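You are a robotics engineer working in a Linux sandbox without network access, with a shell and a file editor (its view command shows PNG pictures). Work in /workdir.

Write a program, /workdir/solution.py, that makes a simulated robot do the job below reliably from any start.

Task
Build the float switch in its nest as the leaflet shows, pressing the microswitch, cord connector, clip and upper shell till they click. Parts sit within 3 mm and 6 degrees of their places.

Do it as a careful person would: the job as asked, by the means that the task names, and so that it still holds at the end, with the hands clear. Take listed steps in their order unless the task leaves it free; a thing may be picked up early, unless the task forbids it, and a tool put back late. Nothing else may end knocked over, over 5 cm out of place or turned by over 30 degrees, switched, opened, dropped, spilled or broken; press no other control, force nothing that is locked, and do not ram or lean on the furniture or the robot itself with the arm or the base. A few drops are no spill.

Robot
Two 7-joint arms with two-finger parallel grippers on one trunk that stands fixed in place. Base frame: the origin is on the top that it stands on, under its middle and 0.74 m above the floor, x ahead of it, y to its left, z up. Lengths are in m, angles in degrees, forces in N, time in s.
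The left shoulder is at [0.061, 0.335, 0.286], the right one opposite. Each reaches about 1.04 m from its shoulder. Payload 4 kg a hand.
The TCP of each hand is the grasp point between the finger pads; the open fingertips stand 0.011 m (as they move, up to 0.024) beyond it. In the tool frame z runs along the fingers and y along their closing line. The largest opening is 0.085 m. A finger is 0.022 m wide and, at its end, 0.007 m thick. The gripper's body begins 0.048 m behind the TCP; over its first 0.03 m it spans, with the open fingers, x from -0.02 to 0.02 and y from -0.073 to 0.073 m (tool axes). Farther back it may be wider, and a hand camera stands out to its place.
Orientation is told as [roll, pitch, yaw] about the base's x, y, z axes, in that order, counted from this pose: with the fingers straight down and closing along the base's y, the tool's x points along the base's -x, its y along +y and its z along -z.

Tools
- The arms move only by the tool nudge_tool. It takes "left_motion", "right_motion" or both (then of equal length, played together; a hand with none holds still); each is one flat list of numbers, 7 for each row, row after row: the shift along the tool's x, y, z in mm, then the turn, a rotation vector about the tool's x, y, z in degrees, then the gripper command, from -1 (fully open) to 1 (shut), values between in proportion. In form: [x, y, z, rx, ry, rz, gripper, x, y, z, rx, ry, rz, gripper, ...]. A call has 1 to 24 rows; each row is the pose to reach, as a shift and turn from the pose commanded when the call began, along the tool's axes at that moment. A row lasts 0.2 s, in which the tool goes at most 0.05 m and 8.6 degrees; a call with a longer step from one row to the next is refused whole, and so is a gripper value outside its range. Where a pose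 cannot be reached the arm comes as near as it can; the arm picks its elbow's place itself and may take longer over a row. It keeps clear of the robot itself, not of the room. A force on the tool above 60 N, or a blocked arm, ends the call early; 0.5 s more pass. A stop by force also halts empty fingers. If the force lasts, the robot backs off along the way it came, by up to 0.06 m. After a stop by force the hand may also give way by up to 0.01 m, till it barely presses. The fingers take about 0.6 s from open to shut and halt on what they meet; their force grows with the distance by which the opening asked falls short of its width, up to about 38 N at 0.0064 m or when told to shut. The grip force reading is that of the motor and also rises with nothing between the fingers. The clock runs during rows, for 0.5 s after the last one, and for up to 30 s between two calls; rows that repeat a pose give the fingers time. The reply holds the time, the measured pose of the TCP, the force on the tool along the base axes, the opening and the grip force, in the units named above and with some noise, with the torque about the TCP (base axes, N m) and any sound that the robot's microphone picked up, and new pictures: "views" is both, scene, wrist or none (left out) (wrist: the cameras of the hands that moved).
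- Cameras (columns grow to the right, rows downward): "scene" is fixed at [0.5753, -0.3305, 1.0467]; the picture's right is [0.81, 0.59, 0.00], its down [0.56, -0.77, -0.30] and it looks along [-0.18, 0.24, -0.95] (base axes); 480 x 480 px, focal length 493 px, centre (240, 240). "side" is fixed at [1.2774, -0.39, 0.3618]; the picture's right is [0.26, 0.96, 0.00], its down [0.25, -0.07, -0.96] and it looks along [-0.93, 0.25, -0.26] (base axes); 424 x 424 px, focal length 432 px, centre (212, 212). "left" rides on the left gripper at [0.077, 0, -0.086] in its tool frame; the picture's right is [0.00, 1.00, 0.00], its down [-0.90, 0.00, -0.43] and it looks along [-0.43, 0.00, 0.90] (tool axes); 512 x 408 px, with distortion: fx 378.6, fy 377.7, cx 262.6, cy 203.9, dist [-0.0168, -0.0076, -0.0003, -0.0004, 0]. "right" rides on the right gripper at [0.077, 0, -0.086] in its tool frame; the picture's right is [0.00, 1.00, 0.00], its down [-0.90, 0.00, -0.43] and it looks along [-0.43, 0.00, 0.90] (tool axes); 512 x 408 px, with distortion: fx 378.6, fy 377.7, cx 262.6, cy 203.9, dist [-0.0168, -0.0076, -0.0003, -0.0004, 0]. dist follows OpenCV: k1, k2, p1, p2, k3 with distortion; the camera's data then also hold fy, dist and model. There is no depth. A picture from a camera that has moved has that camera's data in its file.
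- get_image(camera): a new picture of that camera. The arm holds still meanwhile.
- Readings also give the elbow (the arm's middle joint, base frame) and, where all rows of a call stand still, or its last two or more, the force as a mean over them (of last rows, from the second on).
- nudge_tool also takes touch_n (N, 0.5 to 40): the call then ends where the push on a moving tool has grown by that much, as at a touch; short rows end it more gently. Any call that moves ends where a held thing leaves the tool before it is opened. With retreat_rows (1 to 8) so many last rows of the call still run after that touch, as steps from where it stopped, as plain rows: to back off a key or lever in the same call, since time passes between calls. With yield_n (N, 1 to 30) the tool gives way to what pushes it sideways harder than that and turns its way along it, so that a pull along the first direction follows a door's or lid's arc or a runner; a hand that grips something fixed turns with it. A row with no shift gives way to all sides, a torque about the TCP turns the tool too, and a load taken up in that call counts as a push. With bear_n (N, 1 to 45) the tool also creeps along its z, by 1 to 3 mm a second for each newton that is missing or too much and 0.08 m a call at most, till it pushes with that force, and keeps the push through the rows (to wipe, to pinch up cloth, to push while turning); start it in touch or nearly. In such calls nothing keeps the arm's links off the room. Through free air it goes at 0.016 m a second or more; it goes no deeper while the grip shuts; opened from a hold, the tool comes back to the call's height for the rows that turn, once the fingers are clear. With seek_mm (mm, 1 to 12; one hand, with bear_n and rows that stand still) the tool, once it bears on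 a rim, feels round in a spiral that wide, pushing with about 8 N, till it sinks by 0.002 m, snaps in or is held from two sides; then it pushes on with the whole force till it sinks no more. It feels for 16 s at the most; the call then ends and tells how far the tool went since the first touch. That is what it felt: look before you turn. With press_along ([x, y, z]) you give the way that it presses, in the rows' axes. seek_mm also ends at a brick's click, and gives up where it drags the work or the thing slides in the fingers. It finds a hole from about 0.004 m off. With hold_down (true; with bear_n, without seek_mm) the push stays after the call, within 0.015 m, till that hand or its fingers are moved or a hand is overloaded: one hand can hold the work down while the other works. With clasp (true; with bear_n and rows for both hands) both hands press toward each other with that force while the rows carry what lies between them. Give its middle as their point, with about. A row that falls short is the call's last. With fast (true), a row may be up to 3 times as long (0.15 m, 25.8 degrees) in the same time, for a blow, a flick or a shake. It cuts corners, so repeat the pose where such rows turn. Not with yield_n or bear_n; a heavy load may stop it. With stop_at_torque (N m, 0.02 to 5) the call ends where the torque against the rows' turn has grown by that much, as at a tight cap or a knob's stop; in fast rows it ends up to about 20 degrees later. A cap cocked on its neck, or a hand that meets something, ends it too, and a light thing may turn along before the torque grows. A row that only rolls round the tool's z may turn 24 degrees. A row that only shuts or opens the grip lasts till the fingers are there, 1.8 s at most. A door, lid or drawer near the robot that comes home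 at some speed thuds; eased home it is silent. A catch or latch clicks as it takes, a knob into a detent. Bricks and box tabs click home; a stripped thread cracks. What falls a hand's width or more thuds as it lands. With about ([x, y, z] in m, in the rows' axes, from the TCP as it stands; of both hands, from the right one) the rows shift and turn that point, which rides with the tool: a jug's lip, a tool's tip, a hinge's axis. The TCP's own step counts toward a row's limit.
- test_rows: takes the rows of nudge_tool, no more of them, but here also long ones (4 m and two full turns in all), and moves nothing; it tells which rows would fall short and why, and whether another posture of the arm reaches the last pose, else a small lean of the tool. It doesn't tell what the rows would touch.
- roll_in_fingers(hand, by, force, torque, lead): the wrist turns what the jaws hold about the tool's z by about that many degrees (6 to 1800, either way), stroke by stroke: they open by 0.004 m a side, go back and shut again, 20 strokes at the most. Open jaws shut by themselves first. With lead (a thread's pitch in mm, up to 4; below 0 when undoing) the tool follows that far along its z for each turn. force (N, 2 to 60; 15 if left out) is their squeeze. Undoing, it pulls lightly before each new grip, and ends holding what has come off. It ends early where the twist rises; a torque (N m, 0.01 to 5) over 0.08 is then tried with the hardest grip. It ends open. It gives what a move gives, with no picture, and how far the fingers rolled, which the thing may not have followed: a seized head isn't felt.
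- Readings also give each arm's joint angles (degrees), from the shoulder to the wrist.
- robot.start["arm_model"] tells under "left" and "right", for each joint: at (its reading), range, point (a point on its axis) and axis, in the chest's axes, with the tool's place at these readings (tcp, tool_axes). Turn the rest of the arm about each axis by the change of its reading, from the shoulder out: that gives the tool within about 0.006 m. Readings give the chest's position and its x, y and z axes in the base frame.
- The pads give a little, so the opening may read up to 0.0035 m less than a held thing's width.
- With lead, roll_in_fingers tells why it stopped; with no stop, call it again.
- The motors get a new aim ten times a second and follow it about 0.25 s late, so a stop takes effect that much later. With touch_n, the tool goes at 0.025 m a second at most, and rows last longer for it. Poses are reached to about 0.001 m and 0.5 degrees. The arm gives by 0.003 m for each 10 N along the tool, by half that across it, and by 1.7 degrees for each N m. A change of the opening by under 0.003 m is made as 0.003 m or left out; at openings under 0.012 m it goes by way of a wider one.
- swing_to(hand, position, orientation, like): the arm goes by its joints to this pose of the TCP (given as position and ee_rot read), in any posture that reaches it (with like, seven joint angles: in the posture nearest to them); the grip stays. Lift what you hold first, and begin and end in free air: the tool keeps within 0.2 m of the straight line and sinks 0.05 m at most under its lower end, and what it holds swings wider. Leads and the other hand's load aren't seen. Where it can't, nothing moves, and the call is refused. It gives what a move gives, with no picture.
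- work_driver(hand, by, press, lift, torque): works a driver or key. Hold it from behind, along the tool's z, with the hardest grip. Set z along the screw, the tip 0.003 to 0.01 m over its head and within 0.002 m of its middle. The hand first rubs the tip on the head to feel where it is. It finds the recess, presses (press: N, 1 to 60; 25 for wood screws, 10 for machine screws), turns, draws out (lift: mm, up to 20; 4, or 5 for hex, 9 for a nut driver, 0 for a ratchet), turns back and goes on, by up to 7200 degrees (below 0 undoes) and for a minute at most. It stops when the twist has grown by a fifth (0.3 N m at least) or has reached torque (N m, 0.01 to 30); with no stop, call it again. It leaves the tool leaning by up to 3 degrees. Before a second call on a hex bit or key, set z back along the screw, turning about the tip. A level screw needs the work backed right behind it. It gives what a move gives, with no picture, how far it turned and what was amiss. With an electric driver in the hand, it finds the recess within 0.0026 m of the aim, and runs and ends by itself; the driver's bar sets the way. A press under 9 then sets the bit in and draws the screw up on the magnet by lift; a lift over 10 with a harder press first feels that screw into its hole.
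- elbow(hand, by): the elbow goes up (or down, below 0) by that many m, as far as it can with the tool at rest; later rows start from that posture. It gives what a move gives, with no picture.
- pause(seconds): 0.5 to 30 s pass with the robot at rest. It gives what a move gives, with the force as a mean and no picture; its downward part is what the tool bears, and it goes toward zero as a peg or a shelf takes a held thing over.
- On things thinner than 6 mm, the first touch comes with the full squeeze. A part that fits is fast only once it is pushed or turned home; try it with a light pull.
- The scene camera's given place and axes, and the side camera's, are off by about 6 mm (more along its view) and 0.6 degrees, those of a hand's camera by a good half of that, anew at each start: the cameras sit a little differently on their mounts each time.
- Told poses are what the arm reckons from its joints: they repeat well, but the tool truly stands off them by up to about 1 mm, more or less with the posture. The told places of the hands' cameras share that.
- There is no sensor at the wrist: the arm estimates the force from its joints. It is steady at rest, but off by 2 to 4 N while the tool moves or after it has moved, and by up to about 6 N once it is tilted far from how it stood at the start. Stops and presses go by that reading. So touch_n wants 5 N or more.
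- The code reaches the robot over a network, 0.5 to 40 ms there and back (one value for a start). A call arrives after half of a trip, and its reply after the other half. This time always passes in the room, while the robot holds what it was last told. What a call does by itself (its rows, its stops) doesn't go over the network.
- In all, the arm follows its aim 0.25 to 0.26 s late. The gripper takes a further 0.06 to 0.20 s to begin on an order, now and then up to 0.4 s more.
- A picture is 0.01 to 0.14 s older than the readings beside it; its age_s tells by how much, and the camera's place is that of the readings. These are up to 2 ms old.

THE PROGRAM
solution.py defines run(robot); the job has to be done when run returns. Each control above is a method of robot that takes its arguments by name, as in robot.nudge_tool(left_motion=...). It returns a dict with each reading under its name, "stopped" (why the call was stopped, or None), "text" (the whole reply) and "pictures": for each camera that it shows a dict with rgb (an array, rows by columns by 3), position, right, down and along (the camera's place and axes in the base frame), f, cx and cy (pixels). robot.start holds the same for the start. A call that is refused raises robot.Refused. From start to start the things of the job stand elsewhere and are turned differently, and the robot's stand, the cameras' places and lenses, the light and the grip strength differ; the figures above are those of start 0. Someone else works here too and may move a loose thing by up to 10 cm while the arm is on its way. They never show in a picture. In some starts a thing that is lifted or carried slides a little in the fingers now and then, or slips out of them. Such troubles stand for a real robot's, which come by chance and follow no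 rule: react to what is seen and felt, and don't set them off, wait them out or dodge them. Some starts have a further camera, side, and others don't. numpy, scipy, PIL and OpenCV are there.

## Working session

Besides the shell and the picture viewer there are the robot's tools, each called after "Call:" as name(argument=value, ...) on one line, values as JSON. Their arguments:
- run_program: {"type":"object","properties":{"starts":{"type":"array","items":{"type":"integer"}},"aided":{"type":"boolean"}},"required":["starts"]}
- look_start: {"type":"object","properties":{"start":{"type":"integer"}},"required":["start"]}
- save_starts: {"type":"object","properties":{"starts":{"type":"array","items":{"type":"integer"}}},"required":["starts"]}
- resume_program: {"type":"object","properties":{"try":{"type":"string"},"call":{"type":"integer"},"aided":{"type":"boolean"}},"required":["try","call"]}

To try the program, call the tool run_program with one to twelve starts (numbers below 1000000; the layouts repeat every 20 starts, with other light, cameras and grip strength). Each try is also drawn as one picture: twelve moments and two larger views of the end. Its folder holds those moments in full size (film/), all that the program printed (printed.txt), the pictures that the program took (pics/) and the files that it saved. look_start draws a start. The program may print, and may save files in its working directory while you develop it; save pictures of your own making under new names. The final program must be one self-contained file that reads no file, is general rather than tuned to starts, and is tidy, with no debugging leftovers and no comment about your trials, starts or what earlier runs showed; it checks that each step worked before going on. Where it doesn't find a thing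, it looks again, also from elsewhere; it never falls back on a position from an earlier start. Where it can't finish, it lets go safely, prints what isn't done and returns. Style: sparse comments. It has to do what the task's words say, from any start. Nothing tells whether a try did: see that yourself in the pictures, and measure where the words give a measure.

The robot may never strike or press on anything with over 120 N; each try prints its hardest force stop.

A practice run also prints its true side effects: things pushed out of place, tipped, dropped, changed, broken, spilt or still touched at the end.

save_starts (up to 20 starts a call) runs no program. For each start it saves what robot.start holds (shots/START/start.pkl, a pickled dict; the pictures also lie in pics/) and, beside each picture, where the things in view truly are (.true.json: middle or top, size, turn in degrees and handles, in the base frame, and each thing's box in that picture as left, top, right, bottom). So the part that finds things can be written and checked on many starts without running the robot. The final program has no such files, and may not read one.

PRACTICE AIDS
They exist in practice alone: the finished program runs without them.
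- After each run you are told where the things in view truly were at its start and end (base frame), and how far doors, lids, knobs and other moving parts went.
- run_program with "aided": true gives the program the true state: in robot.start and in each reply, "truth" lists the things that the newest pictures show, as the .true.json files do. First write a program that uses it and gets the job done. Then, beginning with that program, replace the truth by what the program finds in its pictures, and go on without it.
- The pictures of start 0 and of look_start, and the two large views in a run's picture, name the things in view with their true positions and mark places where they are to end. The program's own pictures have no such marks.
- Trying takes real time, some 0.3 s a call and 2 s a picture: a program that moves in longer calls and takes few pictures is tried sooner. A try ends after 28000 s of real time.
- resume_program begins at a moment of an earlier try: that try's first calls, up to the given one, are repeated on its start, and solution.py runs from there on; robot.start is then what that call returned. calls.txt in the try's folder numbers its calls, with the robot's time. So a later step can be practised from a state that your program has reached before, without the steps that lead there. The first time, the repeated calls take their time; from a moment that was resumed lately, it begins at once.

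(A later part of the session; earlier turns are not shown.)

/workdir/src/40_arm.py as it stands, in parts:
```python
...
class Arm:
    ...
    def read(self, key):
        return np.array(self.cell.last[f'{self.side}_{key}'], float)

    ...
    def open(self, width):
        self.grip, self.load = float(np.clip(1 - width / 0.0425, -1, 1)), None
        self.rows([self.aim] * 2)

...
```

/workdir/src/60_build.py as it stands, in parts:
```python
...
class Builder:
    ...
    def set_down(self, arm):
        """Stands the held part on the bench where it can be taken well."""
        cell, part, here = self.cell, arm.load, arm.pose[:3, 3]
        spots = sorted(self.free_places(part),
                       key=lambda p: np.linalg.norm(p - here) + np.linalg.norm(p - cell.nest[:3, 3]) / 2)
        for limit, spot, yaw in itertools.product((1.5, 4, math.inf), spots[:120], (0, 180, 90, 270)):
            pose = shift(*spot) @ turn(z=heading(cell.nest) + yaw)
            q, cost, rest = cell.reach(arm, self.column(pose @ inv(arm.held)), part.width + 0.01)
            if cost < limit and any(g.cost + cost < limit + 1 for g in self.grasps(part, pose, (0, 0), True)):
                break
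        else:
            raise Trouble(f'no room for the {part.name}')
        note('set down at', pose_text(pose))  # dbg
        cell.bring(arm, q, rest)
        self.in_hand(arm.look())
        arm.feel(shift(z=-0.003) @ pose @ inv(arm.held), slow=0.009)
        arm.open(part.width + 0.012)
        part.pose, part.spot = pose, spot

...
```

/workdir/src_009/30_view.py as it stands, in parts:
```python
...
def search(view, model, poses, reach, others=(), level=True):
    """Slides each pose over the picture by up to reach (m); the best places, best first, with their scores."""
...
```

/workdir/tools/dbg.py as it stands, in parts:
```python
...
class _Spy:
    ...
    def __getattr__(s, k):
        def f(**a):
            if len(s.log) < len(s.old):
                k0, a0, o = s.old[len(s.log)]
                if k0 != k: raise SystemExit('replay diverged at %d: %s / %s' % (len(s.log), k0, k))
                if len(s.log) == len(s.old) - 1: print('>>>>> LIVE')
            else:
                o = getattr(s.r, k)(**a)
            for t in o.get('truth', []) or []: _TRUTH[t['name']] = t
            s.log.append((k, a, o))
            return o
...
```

Call:
run_program(starts=[0], aided=true)

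```text
start 0: the program ran to its end; ended at 365 s after 296 calls; force stops 0; side effects: none; picture: runs/013_start0/film.png
truly, at the start (base frame, m): lower shell middle [0.15, 0.067, 0.009], turned -81.0 degrees; ball cage middle [0.26, -0.038, 0.008], turned 13.0 degrees; striker middle [0.405, -0.215, 0.01], turned -114.0 degrees; steel ball middle [0.501, -0.2, 0.01], turned -26.0 degrees; microswitch middle [0.28, -0.171, 0.005], turned 154.0 degrees; cord connector middle [0.424, 0.046, 0.008], turned -91.0 degrees; cage clip middle [0.721, -0.03, 0.008], turned 28.0 degrees; upper shell middle [0.514, -0.35, 0.014], turned -64.0 degrees; leaflet middle [0.433, 0.254, 0.133], turned -5.0 degrees
truly, at the end (base frame, m): lower shell middle [0.452, -0.1, 0.017], turned 0.0 degrees; ball cage middle [0.434, -0.101, 0.02], turned 0.0 degrees; striker middle [0.456, -0.101, 0.025], turned 0.0 degrees; steel ball middle [0.431, -0.101, 0.024], turned -26.0 degrees; microswitch middle [0.474, -0.101, 0.023], turned 0.0 degrees; cord connector middle [0.51, -0.101, 0.022], turned 0.0 degrees; cage clip middle [0.434, -0.101, 0.032], turned 0.0 degrees; upper shell middle [0.452, -0.1, 0.032], turned 0.0 degrees
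_tool t=321.0] heard: snap
bear 25 [-2.9 -0.5 26.3] (0.8 -0.5 2.5 | 0.4 0.6 0.0)
nest moved (-0.1 -0.1 -0.2 | 0.0 -0.0 -0.0) 0.95 / lower shell (-0.4 -0.3 0.1 | -0.0 0.0 -0.3) 0.75 / ball cage (-0.4 -0.2 0.0 | 0.0 0.0 -0.0) 0.41
built clip (0.3 -0.4 0.2 | 0.1 -0.6 -0.0) 0.832 TRUE c(-18.9 -0.2 24.3) yaw 0 tilt 0 z [0.024, 0.04]
===== upper shell 323.6 265
recognise upper shell 0.626 (513.7 -351.5 0.2 | 0.0 -0.0 -64.1)
grasp (0, 0) True [('right', 0.95), ('right', 0.27)]
track (513.6 -351.3 0.2 | 0.0 -0.0 -64.1) 0.949
track (513.6 -351.3 0.0 | 0.0 -0.0 -64.0) 0.928
gripped (513.5 -351.2 0.0 | 0.2 0.1 -64.1) 0.864 width 0.057 in hand (-0.1 0.0 0.4 | 0.2 0.0 -0.1)
in hand (-0.1 -0.1 -0.2 | -0.1 0.3 0.0) kept 0.865 free 0.881 0.057
in hand (-0.0 -0.1 -0.1 | -0.1 0.4 0.1) kept 0.826 free 0.843 0.057
nest moved (0.0 -0.1 0.3 | 0.0 -0.0 -0.0) 0.95 / lower shell (-0.4 -0.3 0.0 | 0.0 0.0 -0.3) 0.00 / ball cage (-0.5 0.2 0.0 | 0.0 -0.0 0.1) 0.00
hover error (-0.2 -0.1 56.5 | -0.0 0.1 -0.1)
in hand (0.0 -0.1 -0.2 | -0.1 0.6 0.1) kept 0.813 free 0.86 0.057
nest moved (-0.0 0.2 -0.0 | 0.0 -0.0 0.0) 0.95 / lower shell (-0.4 -0.3 0.0 | 0.0 -0.0 -0.3) 0.00 / ball cage (-0.5 0.2 0.0 | 0.0 -0.0 0.1) 0.00
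hover error (-0.1 -0.6 25.5 | 0.0 0.1 -0.2)
   [nudge_tool t=346.4] stopped in row 22 (right hand): the force on the tool changed by as much as was asked; the commanded pose now lies on the row's line, as far along as the tool got
in hand (0.0 -0.1 -0.2 | -0.0 0.6 0.1) kept 0.807 free 0.85 0.057
down (0.8 -0.1 1.7 | 0.1 0.0 -0.2) [ 1.3 -0.6  1.3] proud 1.788
nest moved (0.1 -0.1 -0.3 | 0.0 -0.0 -0.0) 0.96 / lower shell (-0.4 -0.3 0.0 | 0.0 -0.0 -0.3) 0.00 / ball cage (-0.5 0.2 0.0 | 0.0 -0.0 0.1) 0.00
built upper shell (0.3 -0.4 1.8 | -0.8 0.3 -0.4) 0.852 TRUE c(-0.9 -0.2 26.3) yaw -1 tilt 0 z [0.019, 0.048]
   [nudge_tool t=354.6] stopped in row 12 (right hand): the force on the tool changed by as much as was asked; the commanded pose now lies on the row's line, as far along as the tool got
press touch (-0.4 -0.2 -1.2 | -0.1 0.0 0.0)
bear 15 [-0.9 -0.7 15.7] (-0.4 -0.3 -0.9 | 0.1 0.2 -0.1)
   [nudge_tool t=358.0] heard: snap
bear 25 [-3.2 -2.  25.7] (-0.5 -0.5 0.4 | 0.2 0.3 0.0)
nest moved (-0.4 0.0 0.1 | 0.0 -0.0 0.0) 0.93 / lower shell (-0.4 -0.3 0.0 | 0.0 -0.0 -0.3) 0.00 / ball cage (-0.5 0.2 0.0 | 0.0 -0.0 0.1) 0.00
built upper shell (0.6 -0.2 1.3 | -0.4 -0.2 0.1) 0.751 TRUE c(-0.6 -0.2 24.2) yaw 0 tilt 0 z [0.018, 0.047]
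ALL DONE
END sim time 365.1 calls 296 real 291
```

```bash
cd /workdir && cat > tools/rep.py <<'E'
import sys,glob,re
# rep.py first last : one block per run with the unusual lines
a=int(sys.argv[1]); b=int(sys.argv[2]) if len(sys.argv)>2 else a
for d in sorted(glob.glob('/workdir/runs/*')):
    n=int(d.split('/')[-1].split('_')[0])
    if not a<=n<=b: continue
    try: L=open(d+'/printed.txt').read().splitlines()
    except Exception: continue
    if '>>>>> LIVE' in L: L=L[L.index('>>>>> LIVE'):]
    snaps=sum('heard: snap' in l for l in L)
    print('##',d.split('/')[-1],'DONE' if any('ALL DONE' in l for l in L) else 'NOT DONE','snaps',snaps,[l for l in L if l.startswith('END')][-1:] )
    part=''; last=''; k=0
    for l in L:
        if l.startswith('====='): part=l[6:].rsplit(' ',2)[0]
        odd=l.startswith(('TROUBLE','SLID','Traceback','set down','NOTE')) or 'Error' in l or (l.startswith('   [') and 'as much as was asked' not in l and 'heard: snap' not in l)
        m=re.search(r'proud (\S+)',l)
        if m and float(m[1])>(8.6 if 'ball' in part and 'steel' in part else 2.3): odd=True
        if l.startswith('grasp') and not l.startswith('grasp (0, 0) True'): odd=True
        if odd and k<25: print('   ',part,':',l.strip()[:170]); k+=1
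E
python3 tools/rep.py 13; grep -E "^(down|built|press touch|bear|in hand)|snap" runs/013_start0/printed.txt | cut -c1-150
```

```text
## 013_start0 DONE snaps 4 ['END sim time 365.1 calls 296 real 291']
    cord connector : SLID TRUE c(57.9 -1.2 15.4) yaw -1 tilt 0 z [0.015, 0.031]
    cord connector : down (-1.0 -0.3 3.2 | -0.1 -6.7 -0.1) [-0.1  0.5  1.1] proud 4.813
    cord connector : down (0.2 -0.2 8.6 | 0.1 -0.1 0.1) [-1.3  0.4  1. ] proud 8.599
    cord connector : down (0.0 0.3 3.4 | -0.2 0.3 0.1) [0.6 0.6 0.9] proud 3.525
    cord connector : down (-0.7 -0.3 3.3 | 0.1 -0.1 -0.4) [-0.6  0.4  0.1] proud 3.347
    cord connector : down (0.9 0.4 8.6 | 0.1 -0.1 0.0) [0.9 0.9 0.7] proud 8.644
    cord connector : TROUBLE the cord connector does not go in 147.5 116
    cord connector : set down at (590.0 -87.7 0.0 | 0.0 0.0 -0.0)
    clip : grasp (-8, 0) False [('right', 2.35), ('right', 0.53)]
    clip : set down at (638.0 -39.7 0.0 | 0.0 0.0 -0.1)
in hand (-0.1 -0.0 0.2 | -0.0 0.2 -0.0) kept 0.68 free 0.687 0.052
in hand (-0.1 -0.0 0.0 | 0.0 -0.0 -0.0) kept 0.681 free 0.695 0.052
in hand (-0.2 -0.0 0.1 | 0.0 0.0 0.0) kept 0.677 free 0.693 0.052
in hand (-0.4 -0.0 0.3 | 0.0 0.0 0.0) kept 0.694 free 0.729 0.052
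down (0.3 0.2 0.2 | 0.1 0.0 -0.1) [-0.6  0.4  0.7] proud 0.293
built lower shell (-0.1 0.1 0.5 | -0.2 0.3 -0.1) 0.835 TRUE c(-0.1 -0.1 9.3) yaw 0 tilt 0 z [0.008, 0.025]
in hand (-0.9 -0.0 -1.5 | 0.0 -0.9 0.1) kept 0.701 free 0.812 0.028
in hand (-1.0 -0.0 -1.6 | 0.0 -1.7 0.1) kept 0.621 free 0.754 0.028
in hand (-1.5 0.0 -1.9 | -0.0 2.0 0.1) kept 0.604 free 0.711 0.028
in hand (-0.7 0.0 -1.2 | -0.0 0.8 -0.1) kept 0.632 free 0.73 0.028
down (0.3 0.3 1.5 | -0.0 0.1 0.3) [-0.5  0.4  0.8] proud 1.549
built microswitch (0.4 0.3 1.4 | 0.2 -0.4 0.4) 0.803 TRUE c(22.2 -0.2 17.2) yaw 0 tilt 0 z [0.019, 0.03]
press touch (0.0 -0.5 -0.8 | 0.0 -0.1 0.0)
bear 15 [-2.1 -0.7 15.1] (0.0 -0.5 -0.5 | 0.2 0.2 -0.0)
   [nudge_tool t=89.6] heard: snap
bear 25 [-4.4 -2.2 26.8] (-0.3 -0.1 0.3 | 0.2 0.3 -0.0)
built microswitch (0.3 -0.1 0.6 | 0.0 0.4 0.5) 0.819 TRUE c(22.1 -0.2 15.5) yaw 0 tilt 0 z [0.018, 0.029]
in hand (-0.1 0.0 -0.0 | -0.0 0.7 -0.0) kept 0.762 free 0.78 0.016
in hand (0.4 -0.0 -0.4 | 0.0 -1.4 -0.1) kept 0.617 free 0.653 0.016
in hand (-0.4 -0.0 0.3 | 0.0 -0.7 -0.2) kept 0.593 free 0.658 0.016
in hand (-1.1 -0.1 1.5 | -0.0 -6.6 -0.1) kept 0.515 free 0.688 0.016
down (-1.0 -0.3 3.2 | -0.1 -6.7 -0.1) [-0.1  0.5  1.1] proud 4.813
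in hand (0.3 -0.0 -0.3 | -0.0 -0.5 -0.1) kept 0.651 free 0.667 0.016
in hand (0.1 -0.0 0.0 | -0.0 -0.2 -0.2) kept 0.587 free 0.592 0.016
in hand (0.1 -0.0 -0.1 | -0.0 -0.2 -0.2) kept 0.618 free 0.622 0.016
down (0.2 -0.2 8.6 | 0.1 -0.1 0.1) [-1.3  0.4  1. ] proud 8.599
in hand (-0.2 -0.0 0.3 | 0.0 -0.1 -0.1) kept 0.64 free 0.639 0.016
in hand (-0.0 -0.1 0.1 | -0.0 -0.1 -0.1) kept 0.607 free 0.608 0.016
in hand (-0.0 -0.1 0.1 | -0.0 -0.0 -0.2) kept 0.668 free 0.667 0.016
down (0.0 0.3 3.4 | -0.2 0.3 0.1) [0.6 0.6 0.9] proud 3.525
in hand (0.2 -0.0 -0.1 | -0.0 -0.4 -0.1) kept 0.583 free 0.589 0.016
in hand (0.1 -0.0 -0.0 | -0.0 -0.3 -0.2) kept 0.577 free 0.58 0.016
in hand (-0.1 -0.0 -0.0 | 0.0 0.1 -0.1) kept 0.652 free 0.659 0.016
down (-0.7 -0.3 3.3 | 0.1 -0.1 -0.4) [-0.6  0.4  0.1] proud 3.347
in hand (0.3 -0.0 -0.3 | 0.0 -0.6 -0.2) kept 0.619 free 0.64 0.016
in hand (0.1 -0.0 -0.1 | -0.0 -0.3 -0.2) kept 0.587 free 0.587 0.016
in hand (0.1 -0.0 -0.0 | -0.0 -0.2 -0.2) kept 0.621 free 0.633 0.016
down (0.9 0.4 8.6 | 0.1 -0.1 0.0) [0.9 0.9 0.7] proud 8.644
in hand (0.1 -0.0 -0.0 | -0.0 -0.4 -0.1) kept 0.568 free 0.577 0.016
in hand (0.6 0.0 -0.5 | -0.0 -0.8 0.0) kept 0.694 free 0.72 0.016
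in hand (0.6 -0.0 -0.5 | 0.0 -0.8 0.0) kept 0.713 free 0.738 0.016
in hand (0.2 -0.0 -0.1 | 0.0 -0.3 -0.0) kept 0.736 free 0.735 0.016
in hand (-0.9 -0.0 1.0 | -0.0 0.6 0.1) kept 0.646 free 0.667 0.016
down (0.2 -0.3 1.3 | -0.2 0.1 0.0) [1.4 1.1 0.7] proud 1.379
built cord connector (0.5 -0.2 0.6 | 0.1 0.4 0.2) 0.781 TRUE c(57.8 -0.2 15.4) yaw 0 tilt 0 z [0.015, 0.031]
press touch (-0.8 0.2 -1.0 | -0.1 0.1 0.0)
bear 15 [-1.2 -0.4 14.9] (-1.1 0.5 -0.5 | -0.3 -0.1 0.0)
   [nudge_tool t=186.6] heard: snap
bear 25 [-5.6 -1.6 24.9] (-0.2 0.3 0.5 | -0.3 -0.2 -0.0)
built cord connector (0.2 0.1 -0.2 | 0.2 -1.1 0.1) 0.855 TRUE c(56.7 -1.0 14.3) yaw 0 tilt 0 z [0.014, 0.03]
in hand (0.2 0.0 -0.2 | 0.0 -0.2 0.0) kept 0.697 free 0.706 0.027
in hand (0.6 -0.0 -0.5 | 0.0 -0.5 0.1) kept 0.675 free 0.717 0.027
in hand (0.5 -0.0 -0.4 | 0.1 -0.4 0.0) kept 0.698 free 0.742 0.027
in hand (-0.1 -0.0 0.1 | 0.0 0.1 -0.0) kept 0.687 free 0.695 0.027
down (-0.4 0.4 0.2 | 0.0 0.2 0.1) [ 0.2 -0.6  2.1] proud 0.315
built ball cage (-0.6 0.2 0.4 | 0.1 0.1 0.1) 0.797 TRUE c(-19.2 -0.3 12.3) yaw 0 tilt 0 z [0.012, 0.028]
in hand (0.4 -0.0 -0.3 | -0.0 -1.0 0.1) kept 0.688 free 0.782 0.018
in hand (-0.2 0.1 0.0 | -0.0 0.1 0.1) kept 0.742 free 0.795 0.018
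in hand (-0.2 -0.1 0.5 | 0.0 -0.9 -0.1) kept 0.716 free 0.784 0.018
in hand (0.1 -0.1 0.2 | -0.0 -0.9 -0.1) kept 0.666 free 0.724 0.018
down (0.2 -0.4 0.5 | -0.0 -0.0 -0.1) [-1.  -0.4  6.4] proud 0.548
built striker (0.2 -0.4 0.8 | 0.3 -0.8 0.1) 0.861 TRUE c(2.9 -0.4 17.5) yaw 0 tilt 0 z [0.015, 0.035]
in hand (0.5 -0.0 -0.9 | -0.0 0.0 -0.0) kept 0.446 free 0.467 0.019
in hand (-0.2 0.0 0.0 | -0.0 -0.0 -0.0) kept 0.476 free 0.496 0.019
in hand (-0.1 0.3 0.5 | -0.0 0.0 -0.0) kept 0.462 free 0.474 0.019
in hand (-0.1 -0.1 0.1 | 0.0 0.0 0.0) kept 0.457 free 0.455 0.019
down (-0.2 0.5 7.1 | 0.1 0.0 0.3) [ 0.3 -0.4  0.4] proud 7.085
built steel ball (0.1 0.1 0.3 | -0.4 -0.2 -0.1) 0.725 TRUE c(-22.0 -0.4 17.5) yaw -27 tilt 0 z [0.015, 0.034]
in hand (-0.1 -0.0 -0.1 | -0.0 -0.0 0.1) kept 0.755 free 0.762 0.033
in hand (-0.1 0.0 -0.1 | -0.0 0.0 0.0) kept 0.76 free 0.764 0.033
in hand (-0.1 0.0 -0.1 | -0.0 0.1 0.0) kept 0.757 free 0.762 0.034
in hand (0.1 0.0 0.0 | -0.0 -0.0 0.0) kept 0.745 free 0.75 0.034
in hand (0.1 0.0 0.1 | -0.0 -0.1 -0.0) kept 0.77 free 0.773 0.034
in hand (0.2 0.1 0.1 | 0.0 -0.2 -0.0) kept 0.763 free 0.769 0.034
down (0.4 0.0 0.8 | -0.1 -0.1 0.2) [0.  0.6 1.5] proud 0.906
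built clip (0.5 0.0 1.0 | 0.2 -0.4 0.2) 0.837 TRUE c(-18.0 -0.3 25.2) yaw 0 tilt 0 z [0.025, 0.041]
press touch (0.4 0.0 0.2 | -0.0 0.1 0.0)
bear 15 [-2.5 -1.2 15.6] (0.6 -0.3 0.7 | 0.2 0.3 -0.0)
   [nudge_tool t=321.0] heard: snap
bear 25 [-2.9 -0.5 26.3] (0.8 -0.5 2.5 | 0.4 0.6 0.0)
built clip (0.3 -0.4 0.2 | 0.1 -0.6 -0.0) 0.832 TRUE c(-18.9 -0.2 24.3) yaw 0 tilt 0 z [0.024, 0.04]
in hand (-0.1 -0.1 -0.2 | -0.1 0.3 0.0) kept 0.865 free 0.881 0.057
in hand (-0.0 -0.1 -0.1 | -0.1 0.4 0.1) kept 0.826 free 0.843 0.057
in hand (0.0 -0.1 -0.2 | -0.1 0.6 0.1) kept 0.813 free 0.86 0.057
in hand (0.0 -0.1 -0.2 | -0.0 0.6 0.1) kept 0.807 free 0.85 0.057
down (0.8 -0.1 1.7 | 0.1 0.0 -0.2) [ 1.3 -0.6  1.3] proud 1.788
built upper shell (0.3 -0.4 1.8 | -0.8 0.3 -0.4) 0.852 TRUE c(-0.9 -0.2 26.3) yaw -1 tilt 0 z [0.019, 0.048]
press touch (-0.4 -0.2 -1.2 | -0.1 0.0 0.0)
bear 15 [-0.9 -0.7 15.7] (-0.4 -0.3 -0.9 | 0.1 0.2 -0.1)
   [nudge_tool t=358.0] heard: snap
bear 25 [-3.2 -2.  25.7] (-0.5 -0.5 0.4 | 0.2 0.3 0.0)
built upper shell (0.6 -0.2 1.3 | -0.4 -0.2 0.1) 0.751 TRUE c(-0.6 -0.2 24.2) yaw 0 tilt 0 z [0.018, 0.047]
```

Call:
run_program(starts=[1,2,3,4,5,6], aided=true)

```text
start 1: the program ran to its end; ended at 394 s after 322 calls; force stops 0; side effects: none; picture: runs/014_start1/film.png
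truly, at the start (base frame, m): lower shell middle [0.41, 0.081, 0.009], turned 147.0 degrees; ball cage middle [0.294, -0.182, 0.008], turned 87.0 degrees; striker middle [0.281, -0.077, 0.01], turned 38.0 degrees; steel ball middle [0.616, -0.081, 0.01], turned -126.0 degrees; microswitch middle [0.184, -0.176, 0.005], turned 151.0 degrees; cord connector middle [0.528, 0.001, 0.008], turned -111.0 degrees; cage clip middle [0.734, -0.087, 0.008], turned 59.0 degrees; upper shell middle [0.399, -0.247, 0.014], turned 166.0 degrees; leaflet middle [0.417, 0.258, 0.133], turned 3.0 degrees
truly, at the end (base frame, m): lower shell middle [0.452, -0.1, 0.017], turned 0.0 degrees; ball cage middle [0.434, -0.1, 0.02], turned 0.0 degrees; striker middle [0.454, -0.1, 0.025], turned 2.0 degrees; steel ball middle [0.431, -0.1, 0.024], turned -126.0 degrees; microswitch middle [0.474, -0.101, 0.023], turned 0.0 degrees; cord connector middle [0.51, -0.101, 0.022], turned 0.0 degrees; cage clip middle [0.434, -0.1, 0.032], turned 0.0 degrees; upper shell middle [0.452, -0.1, 0.032], turned 0.0 degrees
 -0.2 -0.2 | 0.0 -0.0 0.0) 0.86 / lower shell (-0.3 -0.2 0.0 | -0.0 0.0 -0.5) 0.61 / ball cage (0.4 0.1 -0.0 | 0.0 -0.0 -0.0) 0.43
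built clip (-0.1 -0.2 1.0 | -0.1 -0.0 0.1) 0.623 TRUE c(-20.2 -0.7 25.3) yaw -0 tilt 0 z [0.024, 0.04]
===== upper shell 342.9 288
recognise upper shell 0.643 (400.0 -246.0 -0.3 | 0.0 0.0 167.0)
grasp (0, 0) True [('right', 0.92), ('left', 2.81), ('right', 1.79), ('left', 3.35)]
track (400.3 -246.2 -0.4 | 0.0 0.0 166.8) 0.704
track (400.2 -246.2 -0.2 | 0.0 0.0 166.8) 0.625
gripped (400.1 -246.1 -0.2 | -0.1 -0.1 166.9) 0.551 width 0.057 in hand (0.6 -0.0 0.0 | 0.0 -0.2 -0.1)
in hand (0.2 0.0 -0.2 | -0.1 -0.4 0.0) kept 0.564 free 0.576 0.057
in hand (0.5 -0.3 -0.3 | 0.0 -1.1 -0.6) kept 0.454 free 0.558 0.057
nest moved (0.7 0.3 0.5 | 0.0 -0.0 0.0) 0.72 / lower shell (-0.8 -0.3 -0.0 | -0.0 -0.0 -0.4) 0.59 / ball cage (0.6 0.5 -0.0 | -0.0 0.0 -0.1) 0.13
hover error (-0.2 -0.2 55.8 | -0.2 -0.1 0.0)
in hand (-0.1 -0.2 -0.3 | 0.0 -0.3 -0.4) kept 0.463 free 0.584 0.057
nest moved (-0.2 0.1 0.4 | 0.0 -0.0 -0.1) 0.69 / lower shell (-1.0 -0.7 -0.0 | 0.0 -0.0 -0.3) 0.51 / ball cage (0.5 0.2 -0.0 | 0.0 0.0 0.1) 0.00
hover error (0.1 0.3 25.3 | -0.2 -0.1 0.1)
   [nudge_tool t=372.1] stopped in row 19 (right hand): the force on the tool changed by as much as was asked; the commanded pose now lies on the row's line, as far along as the tool got
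in hand (-0.2 -0.1 -0.3 | 0.0 0.3 -0.3) kept 0.552 free 0.603 0.057
down (0.4 -0.0 2.3 | -0.2 -0.1 0.0) [1.  0.5 1.8] proud 2.522
nest moved (-0.1 -0.0 0.1 | 0.0 -0.0 -0.0) 0.71 / lower shell (-0.8 -0.3 0.0 | 0.0 0.0 -0.4) 0.00 / ball cage (0.5 0.2 -0.0 | 0.0 0.0 0.1) 0.00
built upper shell (0.6 -0.1 1.6 | -0.2 -1.1 -0.3) 0.64 TRUE c(-2.7 -1.0 26.3) yaw -1 tilt 0 z [0.019, 0.048]
   [nudge_tool t=380.5] stopped in row 13 (right hand): the force on the tool changed by as much as was asked; the commanded pose now lies on the row's line, as far along as the tool got
press touch (0.4 -0.4 -0.9 | -0.2 0.4 0.0)
bear 15 [-2.9  0.1 15.2] (-0.0 -0.0 -0.5 | -0.4 0.1 -0.1)
bear 25 [-4.9 -1.2 25.3] (-0.0 0.1 -0.2 | -0.4 0.0 -0.2)
   [nudge_tool t=385.6] heard: snap
bear 35 [-5.7 -2.8 36.3] (0.4 -0.1 1.0 | -0.5 -0.2 -0.2)
nest moved (0.1 -0.1 -0.2 | 0.0 -0.0 0.0) 0.70 / lower shell (-0.8 -0.3 0.0 | 0.0 0.0 -0.4) 0.00 / ball cage (0.5 0.2 -0.0 | 0.0 0.0 0.1) 0.00
built upper shell (0.1 -0.2 0.3 | -0.0 -1.5 0.1) 0.681 TRUE c(-2.7 -0.9 24.5) yaw -0 tilt 0 z [0.018, 0.047]
ALL DONE
END sim time 393.7 calls 322 real 377

start 2: the program ran to its end; ended at 368 s after 308 calls; force stops 0; side effects: none; picture: runs/014_start2/film.png
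truly, at the start (base frame, m): lower shell middle [0.35, -0.112, 0.009], turned -92.0 degrees; ball cage middle [0.387, 0.142, 0.008], turned -87.0 degrees; striker middle [0.209, 0.006, 0.01], turned -44.0 degrees; steel ball middle [0.564, 0.045, 0.01], turned -83.0 degrees; microswitch middle [0.273, -0.054, 0.005], turned 0.0 degrees; cord connector middle [0.524, 0.041, 0.008], turned -58.0 degrees; cage clip middle [0.723, 0.064, 0.008], turned -30.0 degrees; upper shell middle [0.7, -0.053, 0.014], turned 21.0 degrees; leaflet middle [0.498, 0.31, 0.133], turned -5.0 degrees
truly, at the end (base frame, m): lower shell middle [0.502, -0.05, 0.017], turned 0.0 degrees; ball cage middle [0.484, -0.05, 0.02], turned 0.0 degrees; striker middle [0.502, -0.049, 0.025], turned 0.0 degrees; steel ball middle [0.479, -0.05, 0.024], turned -84.0 degrees; microswitch middle [0.524, -0.05, 0.023], turned 0.0 degrees; cord connector middle [0.56, -0.05, 0.022], turned 0.0 degrees; cage clip middle [0.484, -0.05, 0.032], turned 0.0 degrees; upper shell middle [0.502, -0.05, 0.032], turned 0.0 degrees
[0.024, 0.04]
===== upper shell 304.5 265
mount right [-0.2113 -1.093  -4.9819] [-0.0184  0.2034  0.0965] 0.754
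mount right [-0.1122 -0.8045 -4.2093] [0.0639 0.1702 0.1469] 0.751
mount right [-0.0317 -0.7401 -3.8429] [0.0503 0.1323 0.1648] 0.738
mount right [-0.0727 -0.8496 -4.2986] [0.0551 0.1457 0.1377] 0.745
recognise upper shell 0.416 (700.8 -52.0 -0.0 | 0.0 0.0 22.5)
grasp (0, 0) True [('right', 4.18), ('right', 1.04)]
track (700.9 -52.5 -0.2 | -0.0 -0.0 20.7) 0.84
track (700.7 -52.6 -0.4 | -0.0 0.0 20.8) 0.791
gripped (700.6 -52.3 -0.5 | -0.3 0.1 20.9) 0.855 width 0.057 in hand (0.2 -0.1 -0.3 | -0.5 0.2 0.2)
in hand (-0.2 -0.0 -0.6 | -0.0 0.6 -0.1) kept 0.822 free 0.897 0.057
in hand (-0.2 -0.0 -0.7 | 0.0 0.9 0.0) kept 0.758 free 0.856 0.057
nest moved (-0.5 -0.4 0.0 | 0.0 -0.0 -0.1) 0.97 / lower shell (0.1 0.4 -0.0 | 0.0 0.0 0.0) 0.00 / ball cage (0.5 -0.3 -0.0 | 0.0 0.0 -0.1) 0.00
hover error (0.5 0.5 56.6 | 0.1 -0.1 0.0)
in hand (-0.1 -0.0 -0.7 | 0.0 1.0 0.0) kept 0.759 free 0.885 0.057
nest moved (0.3 -0.1 -0.5 | 0.0 -0.0 -0.0) 0.97 / lower shell (0.1 0.4 -0.0 | 0.0 0.0 0.0) 0.00 / ball cage (0.5 -0.3 -0.0 | 0.0 0.0 -0.1) 0.00
hover error (-0.1 0.4 25.2 | 0.1 -0.1 0.1)
   [nudge_tool t=346.1] stopped in row 21 (right hand): the force on the tool changed by as much as was asked; the commanded pose now lies on the row's line, as far along as the tool got
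in hand (-0.1 -0.0 -0.7 | -0.0 1.1 -0.0) kept 0.742 free 0.885 0.057
down (0.2 0.0 2.6 | 0.0 -0.0 0.2) [-0.6 -1.2 -0.2] proud 2.618
nest moved (-0.4 0.0 0.1 | 0.0 -0.0 -0.0) 0.95 / lower shell (0.1 0.4 -0.0 | 0.0 0.0 0.0) 0.00 / ball cage (0.5 -0.3 -0.0 | 0.0 0.0 -0.1) 0.00
built upper shell (0.6 -0.1 2.7 | 0.4 -0.9 -0.2) 0.824 TRUE c(-0.2 0.4 26.9) yaw 0 tilt 0 z [0.019, 0.048]
   [nudge_tool t=354.4] stopped in row 13 (right hand): the force on the tool changed by as much as was asked; the commanded pose now lies on the row's line, as far along as the tool got
press touch (0.0 -0.5 -1.0 | -0.0 -0.1 -0.0)
bear 15 [-2.1 -1.3 14.6] (0.3 -0.6 -0.6 | 0.2 0.1 -0.1)
bear 25 [-4.1 -2.1 26.2] (0.4 -0.6 -0.5 | 0.4 0.3 -0.1)
   [nudge_tool t=359.5] heard: snap
bear 35 [-5.4 -3.9 36.6] (0.1 -0.0 0.6 | 0.5 0.4 0.0)
nest moved (0.0 0.2 -0.4 | -0.0 -0.0 -0.0) 0.93 / lower shell (0.1 0.4 -0.0 | 0.0 0.0 0.0) 0.00 / ball cage (0.5 -0.3 -0.0 | 0.0 0.0 -0.1) 0.00
built upper shell (0.4 -0.9 1.7 | -2.4 -0.3 0.3) 0.602 TRUE c(-0.2 -0.7 25.2) yaw 0 tilt 0 z [0.018, 0.047]
ALL DONE
END sim time 367.5 calls 308 real 345

start 3: the program ran to its end; ended at 295 s after 231 calls; force stops 0; side effects: none; picture: runs/014_start3/film.png
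truly, at the start (base frame, m): lower shell middle [0.366, -0.175, 0.009], turned -130.0 degrees; ball cage middle [0.321, -0.013, 0.008], turned -74.0 degrees; striker middle [0.319, 0.103, 0.01], turned -34.0 degrees; steel ball middle [0.739, 0.13, 0.01], turned -36.0 degrees; microswitch middle [0.38, -0.06, 0.005], turned 35.0 degrees; cord connector middle [0.524, -0.183, 0.008], turned 55.0 degrees; cage clip middle [0.537, 0.112, 0.008], turned 80.0 degrees; upper shell middle [0.639, 0.064, 0.014], turned 91.0 degrees; leaflet middle [0.592, 0.299, 0.133], turned -4.0 degrees
truly, at the end (base frame, m): lower shell middle [0.502, -0.05, 0.017], turned 0.0 degrees; ball cage middle [0.484, -0.049, 0.02], turned 0.0 degrees; striker middle [0.505, -0.049, 0.025], turned 1.0 degrees; steel ball middle [0.481, -0.049, 0.024], turned -36.0 degrees; microswitch middle [0.524, -0.05, 0.023], turned 0.0 degrees; cord connector middle [0.56, -0.049, 0.022], turned 1.0 degrees; cage clip middle [0.484, -0.049, 0.032], turned 0.0 degrees; upper shell middle [0.502, -0.05, 0.032], turned 0.0 degrees
| -0.6 0.5 0.0)
nest moved (0.3 0.0 0.1 | 0.0 -0.0 -0.0) 0.91 / lower shell (-0.2 0.4 0.1 | -0.0 0.0 0.3) 0.72 / ball cage (0.2 0.2 0.0 | -0.0 -0.0 0.2) 0.33
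built clip (-0.6 0.8 0.0 | -0.0 -0.1 -0.2) 0.686 TRUE c(-19.4 0.0 24.6) yaw -0 tilt 0 z [0.024, 0.04]
===== upper shell 245.5 197
recognise upper shell 0.637 (638.8 66.1 -0.1 | -0.0 -0.0 90.6)
grasp (0, 0) True [('right', 2.67), ('left', 0.81), ('right', 0.89), ('left', 0.83)]
track (639.0 65.8 -0.1 | -0.0 -0.0 90.8) 0.609
track (639.4 65.9 0.2 | -0.0 -0.0 90.7) 0.594
gripped (639.6 66.0 0.1 | -0.0 0.0 90.5) 0.536 width 0.057 in hand (0.3 -0.1 -0.1 | 0.0 0.0 -0.0)
in hand (0.4 -0.0 -0.3 | 0.0 -0.9 -0.1) kept 0.499 free 0.542 0.057
in hand (0.4 0.2 0.0 | 0.0 -1.0 0.2) kept 0.512 free 0.549 0.057
nest moved (0.1 -0.0 0.5 | 0.0 0.0 -0.0) 0.77 / lower shell (-0.6 0.3 -0.0 | 0.0 -0.0 0.3) 0.66 / ball cage (0.4 -0.0 -0.0 | -0.0 0.0 -0.1) 0.12
hover error (-0.0 -0.2 56.0 | -0.1 -0.1 -0.1)
in hand (-0.1 0.2 0.1 | -0.0 -0.6 0.4) kept 0.491 free 0.592 0.057
nest moved (-0.0 -0.1 -0.1 | 0.0 0.0 -0.0) 0.76 / lower shell (-0.7 0.2 0.0 | 0.0 0.0 0.2) 0.44 / ball cage (0.4 -0.4 -0.0 | -0.0 0.0 0.0) 0.00
hover error (-0.2 -0.0 25.4 | -0.1 -0.1 -0.0)
   [nudge_tool t=274.3] stopped in row 20 (left hand): the force on the tool changed by as much as was asked; the commanded pose now lies on the row's line, as far along as the tool got
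in hand (-0.2 0.3 0.1 | 0.0 -0.1 0.5) kept 0.51 free 0.601 0.057
down (0.5 -0.2 2.2 | -0.1 -0.1 0.1) [-1.9  0.9  0.8] proud 2.248
nest moved (0.2 0.2 -0.3 | 0.0 0.0 0.0) 0.77 / lower shell (-0.6 0.3 0.0 | 0.0 0.0 0.3) 0.00 / ball cage (0.4 -0.4 -0.0 | 0.0 0.0 0.0) 0.00
built upper shell (0.4 0.1 1.8 | 0.3 -0.7 0.5) 0.654 TRUE c(-1.7 -1.1 26.5) yaw 1 tilt 0 z [0.019, 0.048]
   [nudge_tool t=282.7] stopped in row 13 (left hand): the force on the tool changed by as much as was asked; the commanded pose now lies on the row's line, as far along as the tool got
press touch (-0.0 0.1 -1.2 | 0.0 0.0 0.0)
bear 15 [-2.6  1.5 16.2] (-0.2 -0.6 -0.7 | 0.4 -0.2 0.1)
bear 25 [-3.2  2.8 26.2] (-0.2 -0.7 -0.5 | 0.5 -0.4 0.2)
   [nudge_tool t=287.9] heard: snap
bear 35 [-5.7  6.  36.5] (0.1 -0.5 0.4 | 0.6 -0.4 0.2)
nest moved (-0.0 -0.2 0.3 | 0.0 0.0 0.0) 0.87 / lower shell (-0.6 0.3 0.0 | -0.0 0.0 0.3) 0.00 / ball cage (0.4 -0.4 -0.0 | 0.0 0.0 0.0) 0.00
built upper shell (-0.1 -0.1 0.5 | 0.0 -0.9 0.0) 0.69 TRUE c(-1.7 -0.9 24.2) yaw -0 tilt 0 z [0.018, 0.047]
ALL DONE
END sim time 294.7 calls 231 real 274

start 4: the program ran to its end; ended at 312 s after 246 calls; force stops 0; side effects: none; picture: runs/014_start4/film.png
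truly, at the start (base frame, m): lower shell middle [0.324, -0.122, 0.009], turned -131.0 degrees; ball cage middle [0.33, 0.086, 0.008], turned 59.0 degrees; striker middle [0.371, -0.033, 0.01], turned -122.0 degrees; steel ball middle [0.641, -0.205, 0.01], turned -66.0 degrees; microswitch middle [0.496, -0.166, 0.005], turned 162.0 degrees; cord connector middle [0.553, -0.14, 0.008], turned 41.0 degrees; cage clip middle [0.668, 0.073, 0.008], turned 80.0 degrees; upper shell middle [0.414, 0.084, 0.014], turned -93.0 degrees; leaflet middle [0.404, 0.276, 0.133], turned -6.0 degrees
truly, at the end (base frame, m): lower shell middle [0.502, -0.05, 0.017], turned 0.0 degrees; ball cage middle [0.485, -0.049, 0.02], turned 0.0 degrees; striker middle [0.505, -0.048, 0.025], turned 0.0 degrees; steel ball middle [0.48, -0.049, 0.024], turned -26.0 degrees; microswitch middle [0.525, -0.049, 0.023], turned 0.0 degrees; cord connector middle [0.56, -0.049, 0.022], turned 0.0 degrees; cage clip middle [0.485, -0.049, 0.032], turned 0.0 degrees; upper shell middle [0.502, -0.05, 0.032], turned 0.0 degrees
7] heard: snap
bear 25 [-5.   4.4 27.3] (0.2 -1.5 2.0 | 0.5 -0.4 -0.1)
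nest moved (-0.1 0.1 -0.3 | 0.0 -0.0 -0.0) 0.80 / lower shell (-0.1 0.4 0.0 | -0.0 0.0 0.0) 0.72 / ball cage (0.0 0.4 -0.0 | -0.0 -0.0 0.0) 0.47
built clip (-1.0 0.3 0.5 | 0.2 0.7 -0.1) 0.749 TRUE c(-18.2 0.8 23.9) yaw -0 tilt 0 z [0.024, 0.04]
===== upper shell 262.1 213
recognise upper shell 0.544 (413.9 83.5 0.3 | -0.0 -0.0 -93.3)
grasp (0, 0) True [('right', 2.2), ('left', 4.22), ('right', 1.99), ('left', 1.77)]
track (414.4 82.8 0.5 | -0.0 -0.0 -93.4) 0.941
track (414.2 83.0 0.3 | -0.0 -0.0 -93.3) 0.902
gripped (414.2 82.9 0.7 | -0.1 0.5 -93.2) 0.869 width 0.057 in hand (0.2 0.1 0.1 | 0.1 0.5 0.2)
in hand (-0.0 0.0 -0.2 | 0.0 -0.0 -0.0) kept 0.844 free 0.879 0.057
in hand (-0.1 -0.1 -0.3 | -0.1 0.3 0.1) kept 0.863 free 0.897 0.057
nest moved (0.0 0.1 0.6 | -0.0 0.0 -0.0) 0.97 / lower shell (-0.1 0.4 0.0 | 0.0 0.0 0.0) 0.00 / ball cage (0.3 0.2 0.0 | 0.0 0.0 0.0) 0.00
hover error (0.3 -0.4 56.8 | -0.0 0.1 -0.2)
in hand (-0.1 -0.1 -0.4 | -0.1 0.6 0.1) kept 0.831 free 0.878 0.057
nest moved (-0.2 -0.0 -0.1 | 0.0 0.0 0.0) 0.97 / lower shell (-0.1 0.4 0.0 | -0.0 0.0 0.0) 0.00 / ball cage (0.3 0.2 0.0 | -0.0 0.0 0.0) 0.00
hover error (0.2 0.0 25.6 | -0.0 0.1 -0.2)
   [nudge_tool t=293.3] stopped in row 22 (left hand): the force on the tool changed by as much as was asked; the commanded pose now lies on the row's line, as far along as the tool got
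in hand (-0.1 -0.1 -0.4 | -0.1 0.8 0.1) kept 0.806 free 0.871 0.057
down (0.6 -0.4 1.9 | -0.0 0.1 -0.2) [-0.7  0.7  1.3] proud 2.072
nest moved (0.1 -0.0 -0.3 | 0.0 -0.0 0.0) 0.95 / lower shell (-0.1 0.4 0.0 | -0.0 0.0 0.0) 0.00 / ball cage (0.3 0.2 0.0 | -0.0 0.0 0.0) 0.00
built upper shell (-0.0 -0.1 1.4 | -0.2 1.5 -0.3) 0.848 TRUE c(-1.0 -0.3 25.9) yaw -0 tilt 0 z [0.019, 0.048]
   [nudge_tool t=301.8] stopped in row 13 (left hand): the force on the tool changed by as much as was asked; the commanded pose now lies on the row's line, as far along as the tool got
press touch (-0.8 0.4 -1.0 | -0.1 0.3 -0.0)
bear 15 [ 0.2  1.4 15.2] (-0.3 0.8 -0.5 | -0.4 0.5 -0.0)
   [nudge_tool t=305.2] heard: snap
bear 25 [-1.5  2.4 25.7] (-0.4 0.7 0.6 | -0.6 0.6 -0.0)
nest moved (-0.2 0.0 -0.1 | -0.0 -0.0 -0.0) 0.94 / lower shell (-0.1 0.4 0.0 | -0.0 0.0 0.0) 0.00 / ball cage (0.3 0.2 0.0 | 0.0 0.0 0.0) 0.00
built upper shell (0.8 0.0 1.3 | 0.3 -0.0 0.1) 0.756 TRUE c(-0.9 -0.3 23.9) yaw -0 tilt 0 z [0.018, 0.047]
ALL DONE
END sim time 312.2 calls 246 real 290

start 5: the program ran to its end; ended at 194 s after 193 calls; force stops 34, the hardest at 94 N; side effects: fs lower is still touched; picture: runs/014_start5/film.png
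truly, at the start (base frame, m): lower shell middle [0.007, -0.187, 0.009], turned 12.0 degrees; ball cage middle [0.406, -0.355, 0.008], turned 54.0 degrees; striker middle [0.128, -0.214, 0.01], turned 89.0 degrees; steel ball middle [0.228, -0.368, 0.01], turned -153.0 degrees; microswitch middle [0.268, -0.091, 0.005], turned -126.0 degrees; cord connector middle [0.501, -0.311, 0.008], turned 19.0 degrees; cage clip middle [0.365, -0.154, 0.008], turned 108.0 degrees; upper shell middle [0.296, -0.534, 0.014], turned 110.0 degrees; leaflet middle [0.544, -0.04, 0.133], turned -53.0 degrees
truly, at the end (base frame, m): lower shell middle [0.427, 0.042, 0.056], turned -55.0 degrees; ball cage middle [0.406, -0.355, 0.008], turned 54.0 degrees; striker middle [0.128, -0.214, 0.01], turned 89.0 degrees; steel ball middle [0.228, -0.368, 0.01], turned -153.0 degrees; microswitch middle [0.268, -0.091, 0.005], turned -126.0 degrees; cord connector middle [0.501, -0.311, 0.008], turned 19.0 degrees; cage clip middle [0.365, -0.154, 0.008], turned 108.0 degrees; upper shell middle [0.296, -0.534, 0.014], turned 110.0 degrees; leaflet middle [0.632, -0.017, 0.133], turned -45.0 degrees
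 N (the readings are from after the stop); the commanded pose is now the measured one
in hand (-0.1 -0.0 -0.2 | -0.0 0.1 -0.0) kept 0.725 free 0.73 0.052
nest moved (0.1 0.0 -0.0 | 0.0 -0.0 0.2) 0.15
hover error (-1.2 -20.7 45.6 | 2.6 1.0 0.4)
   [nudge_tool t=186.4] stops so far: 34, the hardest at 94 N / stopped in row 4 (right hand): the force on the tool passed its limit at 74 N (the readings are from after the stop); the commanded pose is now the measured one
   [nudge_tool t=187.3] stops so far: 34, the hardest at 94 N / stopped in row 2 (right hand): the force on the tool changed by as much as was asked; the commanded pose now lies on the row's line, as far along as the tool got
in hand (-0.1 -0.0 -0.2 | -0.0 0.1 -0.0) kept 0.728 free 0.735 0.052
down (-1.1 -20.6 46.4 | 2.0 0.8 0.3) [ 0.7 -1.3  1.9] proud 47.869
   [nudge_tool t=188.6] stops so far: 35, the hardest at 94 N / stopped in row 3 (right hand): the force on the tool passed its limit at 67 N (the readings are from after the stop); the commanded pose is now the measured one
in hand (-0.1 -0.0 -0.1 | -0.0 0.1 -0.0) kept 0.724 free 0.731 0.052
nest moved (0.2 -0.0 0.0 | 0.0 0.0 -0.2) 0.14
hover error (-1.5 -19.3 42.5 | 5.2 1.6 0.5)
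   [nudge_tool t=190.0] stops so far: 36, the hardest at 94 N / stopped in row 4 (right hand): the force on the tool passed its limit at 75 N (the readings are from after the stop); the commanded pose is now the measured one
in hand (-0.1 -0.0 -0.2 | -0.0 0.2 -0.0) kept 0.728 free 0.735 0.052
nest moved (-0.1 0.0 -0.0 | -0.0 -0.0 0.1) 0.13
hover error (-0.9 -20.5 44.0 | 2.0 0.9 0.3)
   [nudge_tool t=191.4] stops so far: 37, the hardest at 94 N / stopped in row 4 (right hand): the force on the tool passed its limit at 72 N (the readings are from after the stop); the commanded pose is now the measured one
   [nudge_tool t=192.4] stops so far: 37, the hardest at 94 N / stopped in row 2 (right hand): the force on the tool changed by as much as was asked; the commanded pose now lies on the row's line, as far along as the tool got
in hand (-0.1 -0.0 -0.2 | -0.1 0.1 -0.0) kept 0.726 free 0.735 0.052
down (-1.0 -20.4 44.9 | 1.6 0.9 0.3) [ 1.4 -1.7  1.1] proud 46.292
   [nudge_tool t=193.8] stops so far: 38, the hardest at 94 N / stopped in row 3 (right hand): the force on the tool passed its limit at 62 N (the readings are from after the stop); the commanded pose is now the measured one
TROUBLE the lower shell does not go in 193.8 193
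END sim time 193.8 calls 193 real 223

start 6: the program ran to its end; ended at 372 s after 284 calls; force stops 0; side effects: none; picture: runs/014_start6/film.png
truly, at the start (base frame, m): lower shell middle [0.236, 0.009, 0.009], turned -178.0 degrees; ball cage middle [0.338, -0.026, 0.008], turned -172.0 degrees; striker middle [0.258, -0.158, 0.01], turned -166.0 degrees; steel ball middle [0.606, 0.062, 0.01], turned -115.0 degrees; microswitch middle [0.328, 0.138, 0.005], turned 106.0 degrees; cord connector middle [0.605, -0.143, 0.008], turned -151.0 degrees; cage clip middle [0.399, -0.219, 0.008], turned 163.0 degrees; upper shell middle [0.809, -0.122, 0.014], turned -49.0 degrees; leaflet middle [0.594, 0.275, 0.133], turned 19.0 degrees
truly, at the end (base frame, m): lower shell middle [0.502, -0.05, 0.017], turned 0.0 degrees; ball cage middle [0.484, -0.05, 0.02], turned 0.0 degrees; striker middle [0.504, -0.049, 0.025], turned 0.0 degrees; steel ball middle [0.48, -0.05, 0.024], turned -116.0 degrees; microswitch middle [0.524, -0.05, 0.023], turned 0.0 degrees; cord connector middle [0.56, -0.05, 0.022], turned 0.0 degrees; cage clip middle [0.484, -0.05, 0.032], turned 180.0 degrees; upper shell middle [0.502, -0.05, 0.032], turned 0.0 degrees
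ept 0.23 free 0.343 0.059
set down at (710.0 -25.7 0.0 | 0.0 0.0 0.1)
in hand (0.3 -0.0 0.7 | -0.0 -1.3 0.3) kept 0.251 free 0.308 0.059
   [nudge_tool t=324.6] stopped in row 21 (right hand): the force on the tool changed by as much as was asked; the commanded pose now lies on the row's line, as far along as the tool got
recognise upper shell 0.431 (710.6 -21.2 -0.7 | 0.0 -0.0 -1.7)
grasp (0, 0) True [('right', 1.19), ('right', 0.36)]
track (710.7 -22.0 -0.3 | -0.0 -0.0 -3.7) 0.875
track (710.4 -22.0 -0.8 | -0.0 -0.0 -3.8) 0.836
gripped (710.4 -21.8 -0.5 | 0.2 0.4 -3.8) 0.854 width 0.057 in hand (-0.1 -0.1 -0.1 | 0.1 0.3 0.0)
in hand (-0.1 0.0 -0.1 | 0.0 0.0 -0.0) kept 0.802 free 0.807 0.057
in hand (-0.1 -0.0 -0.3 | 0.0 0.6 0.1) kept 0.762 free 0.796 0.057
nest moved (1.8 -0.7 -0.2 | 0.0 -0.0 -0.2) 0.95 / lower shell (-0.1 0.3 -0.0 | 0.0 0.0 0.1) 0.00 / ball cage (0.4 0.2 -0.0 | -0.0 0.0 0.2) 0.00
hover error (-1.8 0.7 56.9 | 0.2 -0.0 0.2)
in hand (-0.1 0.0 -0.3 | 0.0 0.7 0.1) kept 0.767 free 0.821 0.057
nest moved (0.1 0.1 -0.1 | 0.0 -0.0 0.0) 0.95 / lower shell (-0.1 0.3 -0.0 | 0.0 0.0 0.1) 0.00 / ball cage (0.4 0.2 -0.0 | -0.0 0.0 0.2) 0.00
hover error (-0.5 0.1 25.6 | 0.1 -0.0 0.2)
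   [nudge_tool t=350.3] stopped in row 22 (right hand): the force on the tool changed by as much as was asked; the commanded pose now lies on the row's line, as far along as the tool got
in hand (-0.1 0.0 -0.4 | 0.0 1.0 0.0) kept 0.709 free 0.786 0.057
down (-0.0 0.2 1.1 | 0.0 0.1 0.2) [-1.2  0.7  0.1] proud 1.192
nest moved (0.5 -0.0 -0.3 | -0.0 -0.0 0.1) 0.85 / lower shell (-0.1 0.3 -0.0 | 0.0 0.0 0.1) 0.00 / ball cage (0.4 0.2 -0.0 | -0.0 0.0 0.2) 0.00
built upper shell (0.4 0.5 2.6 | 1.6 -1.2 0.0) 0.769 TRUE c(-2.8 1.2 26.6) yaw 0 tilt 0 z [0.019, 0.048]
   [nudge_tool t=358.7] stopped in row 13 (right hand): the force on the tool changed by as much as was asked; the commanded pose now lies on the row's line, as far along as the tool got
press touch (0.1 0.1 -0.8 | -0.1 0.2 -0.0)
bear 15 [ 0.  -0.7 15. ] (0.3 -0.0 -0.4 | 0.2 0.4 0.0)
bear 25 [-2.9 -2.1 27.2] (0.5 0.6 -0.1 | 0.3 0.5 -0.1)
   [nudge_tool t=363.9] heard: snap
bear 35 [-4.5 -4.3 33.9] (0.4 0.8 0.9 | 0.3 0.6 0.0)
nest moved (-0.2 -0.1 0.1 | -0.0 -0.0 -0.1) 0.82 / lower shell (-0.1 0.3 -0.0 | 0.0 0.0 0.1) 0.00 / ball cage (0.4 0.2 -0.0 | -0.0 0.0 0.2) 0.00
built upper shell (0.4 -0.9 1.3 | -2.1 -0.5 0.2) 0.598 TRUE c(-2.7 0.2 24.5) yaw 0 tilt 0 z [0.018, 0.047]
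ALL DONE
END sim time 372.2 calls 284 real 343
```

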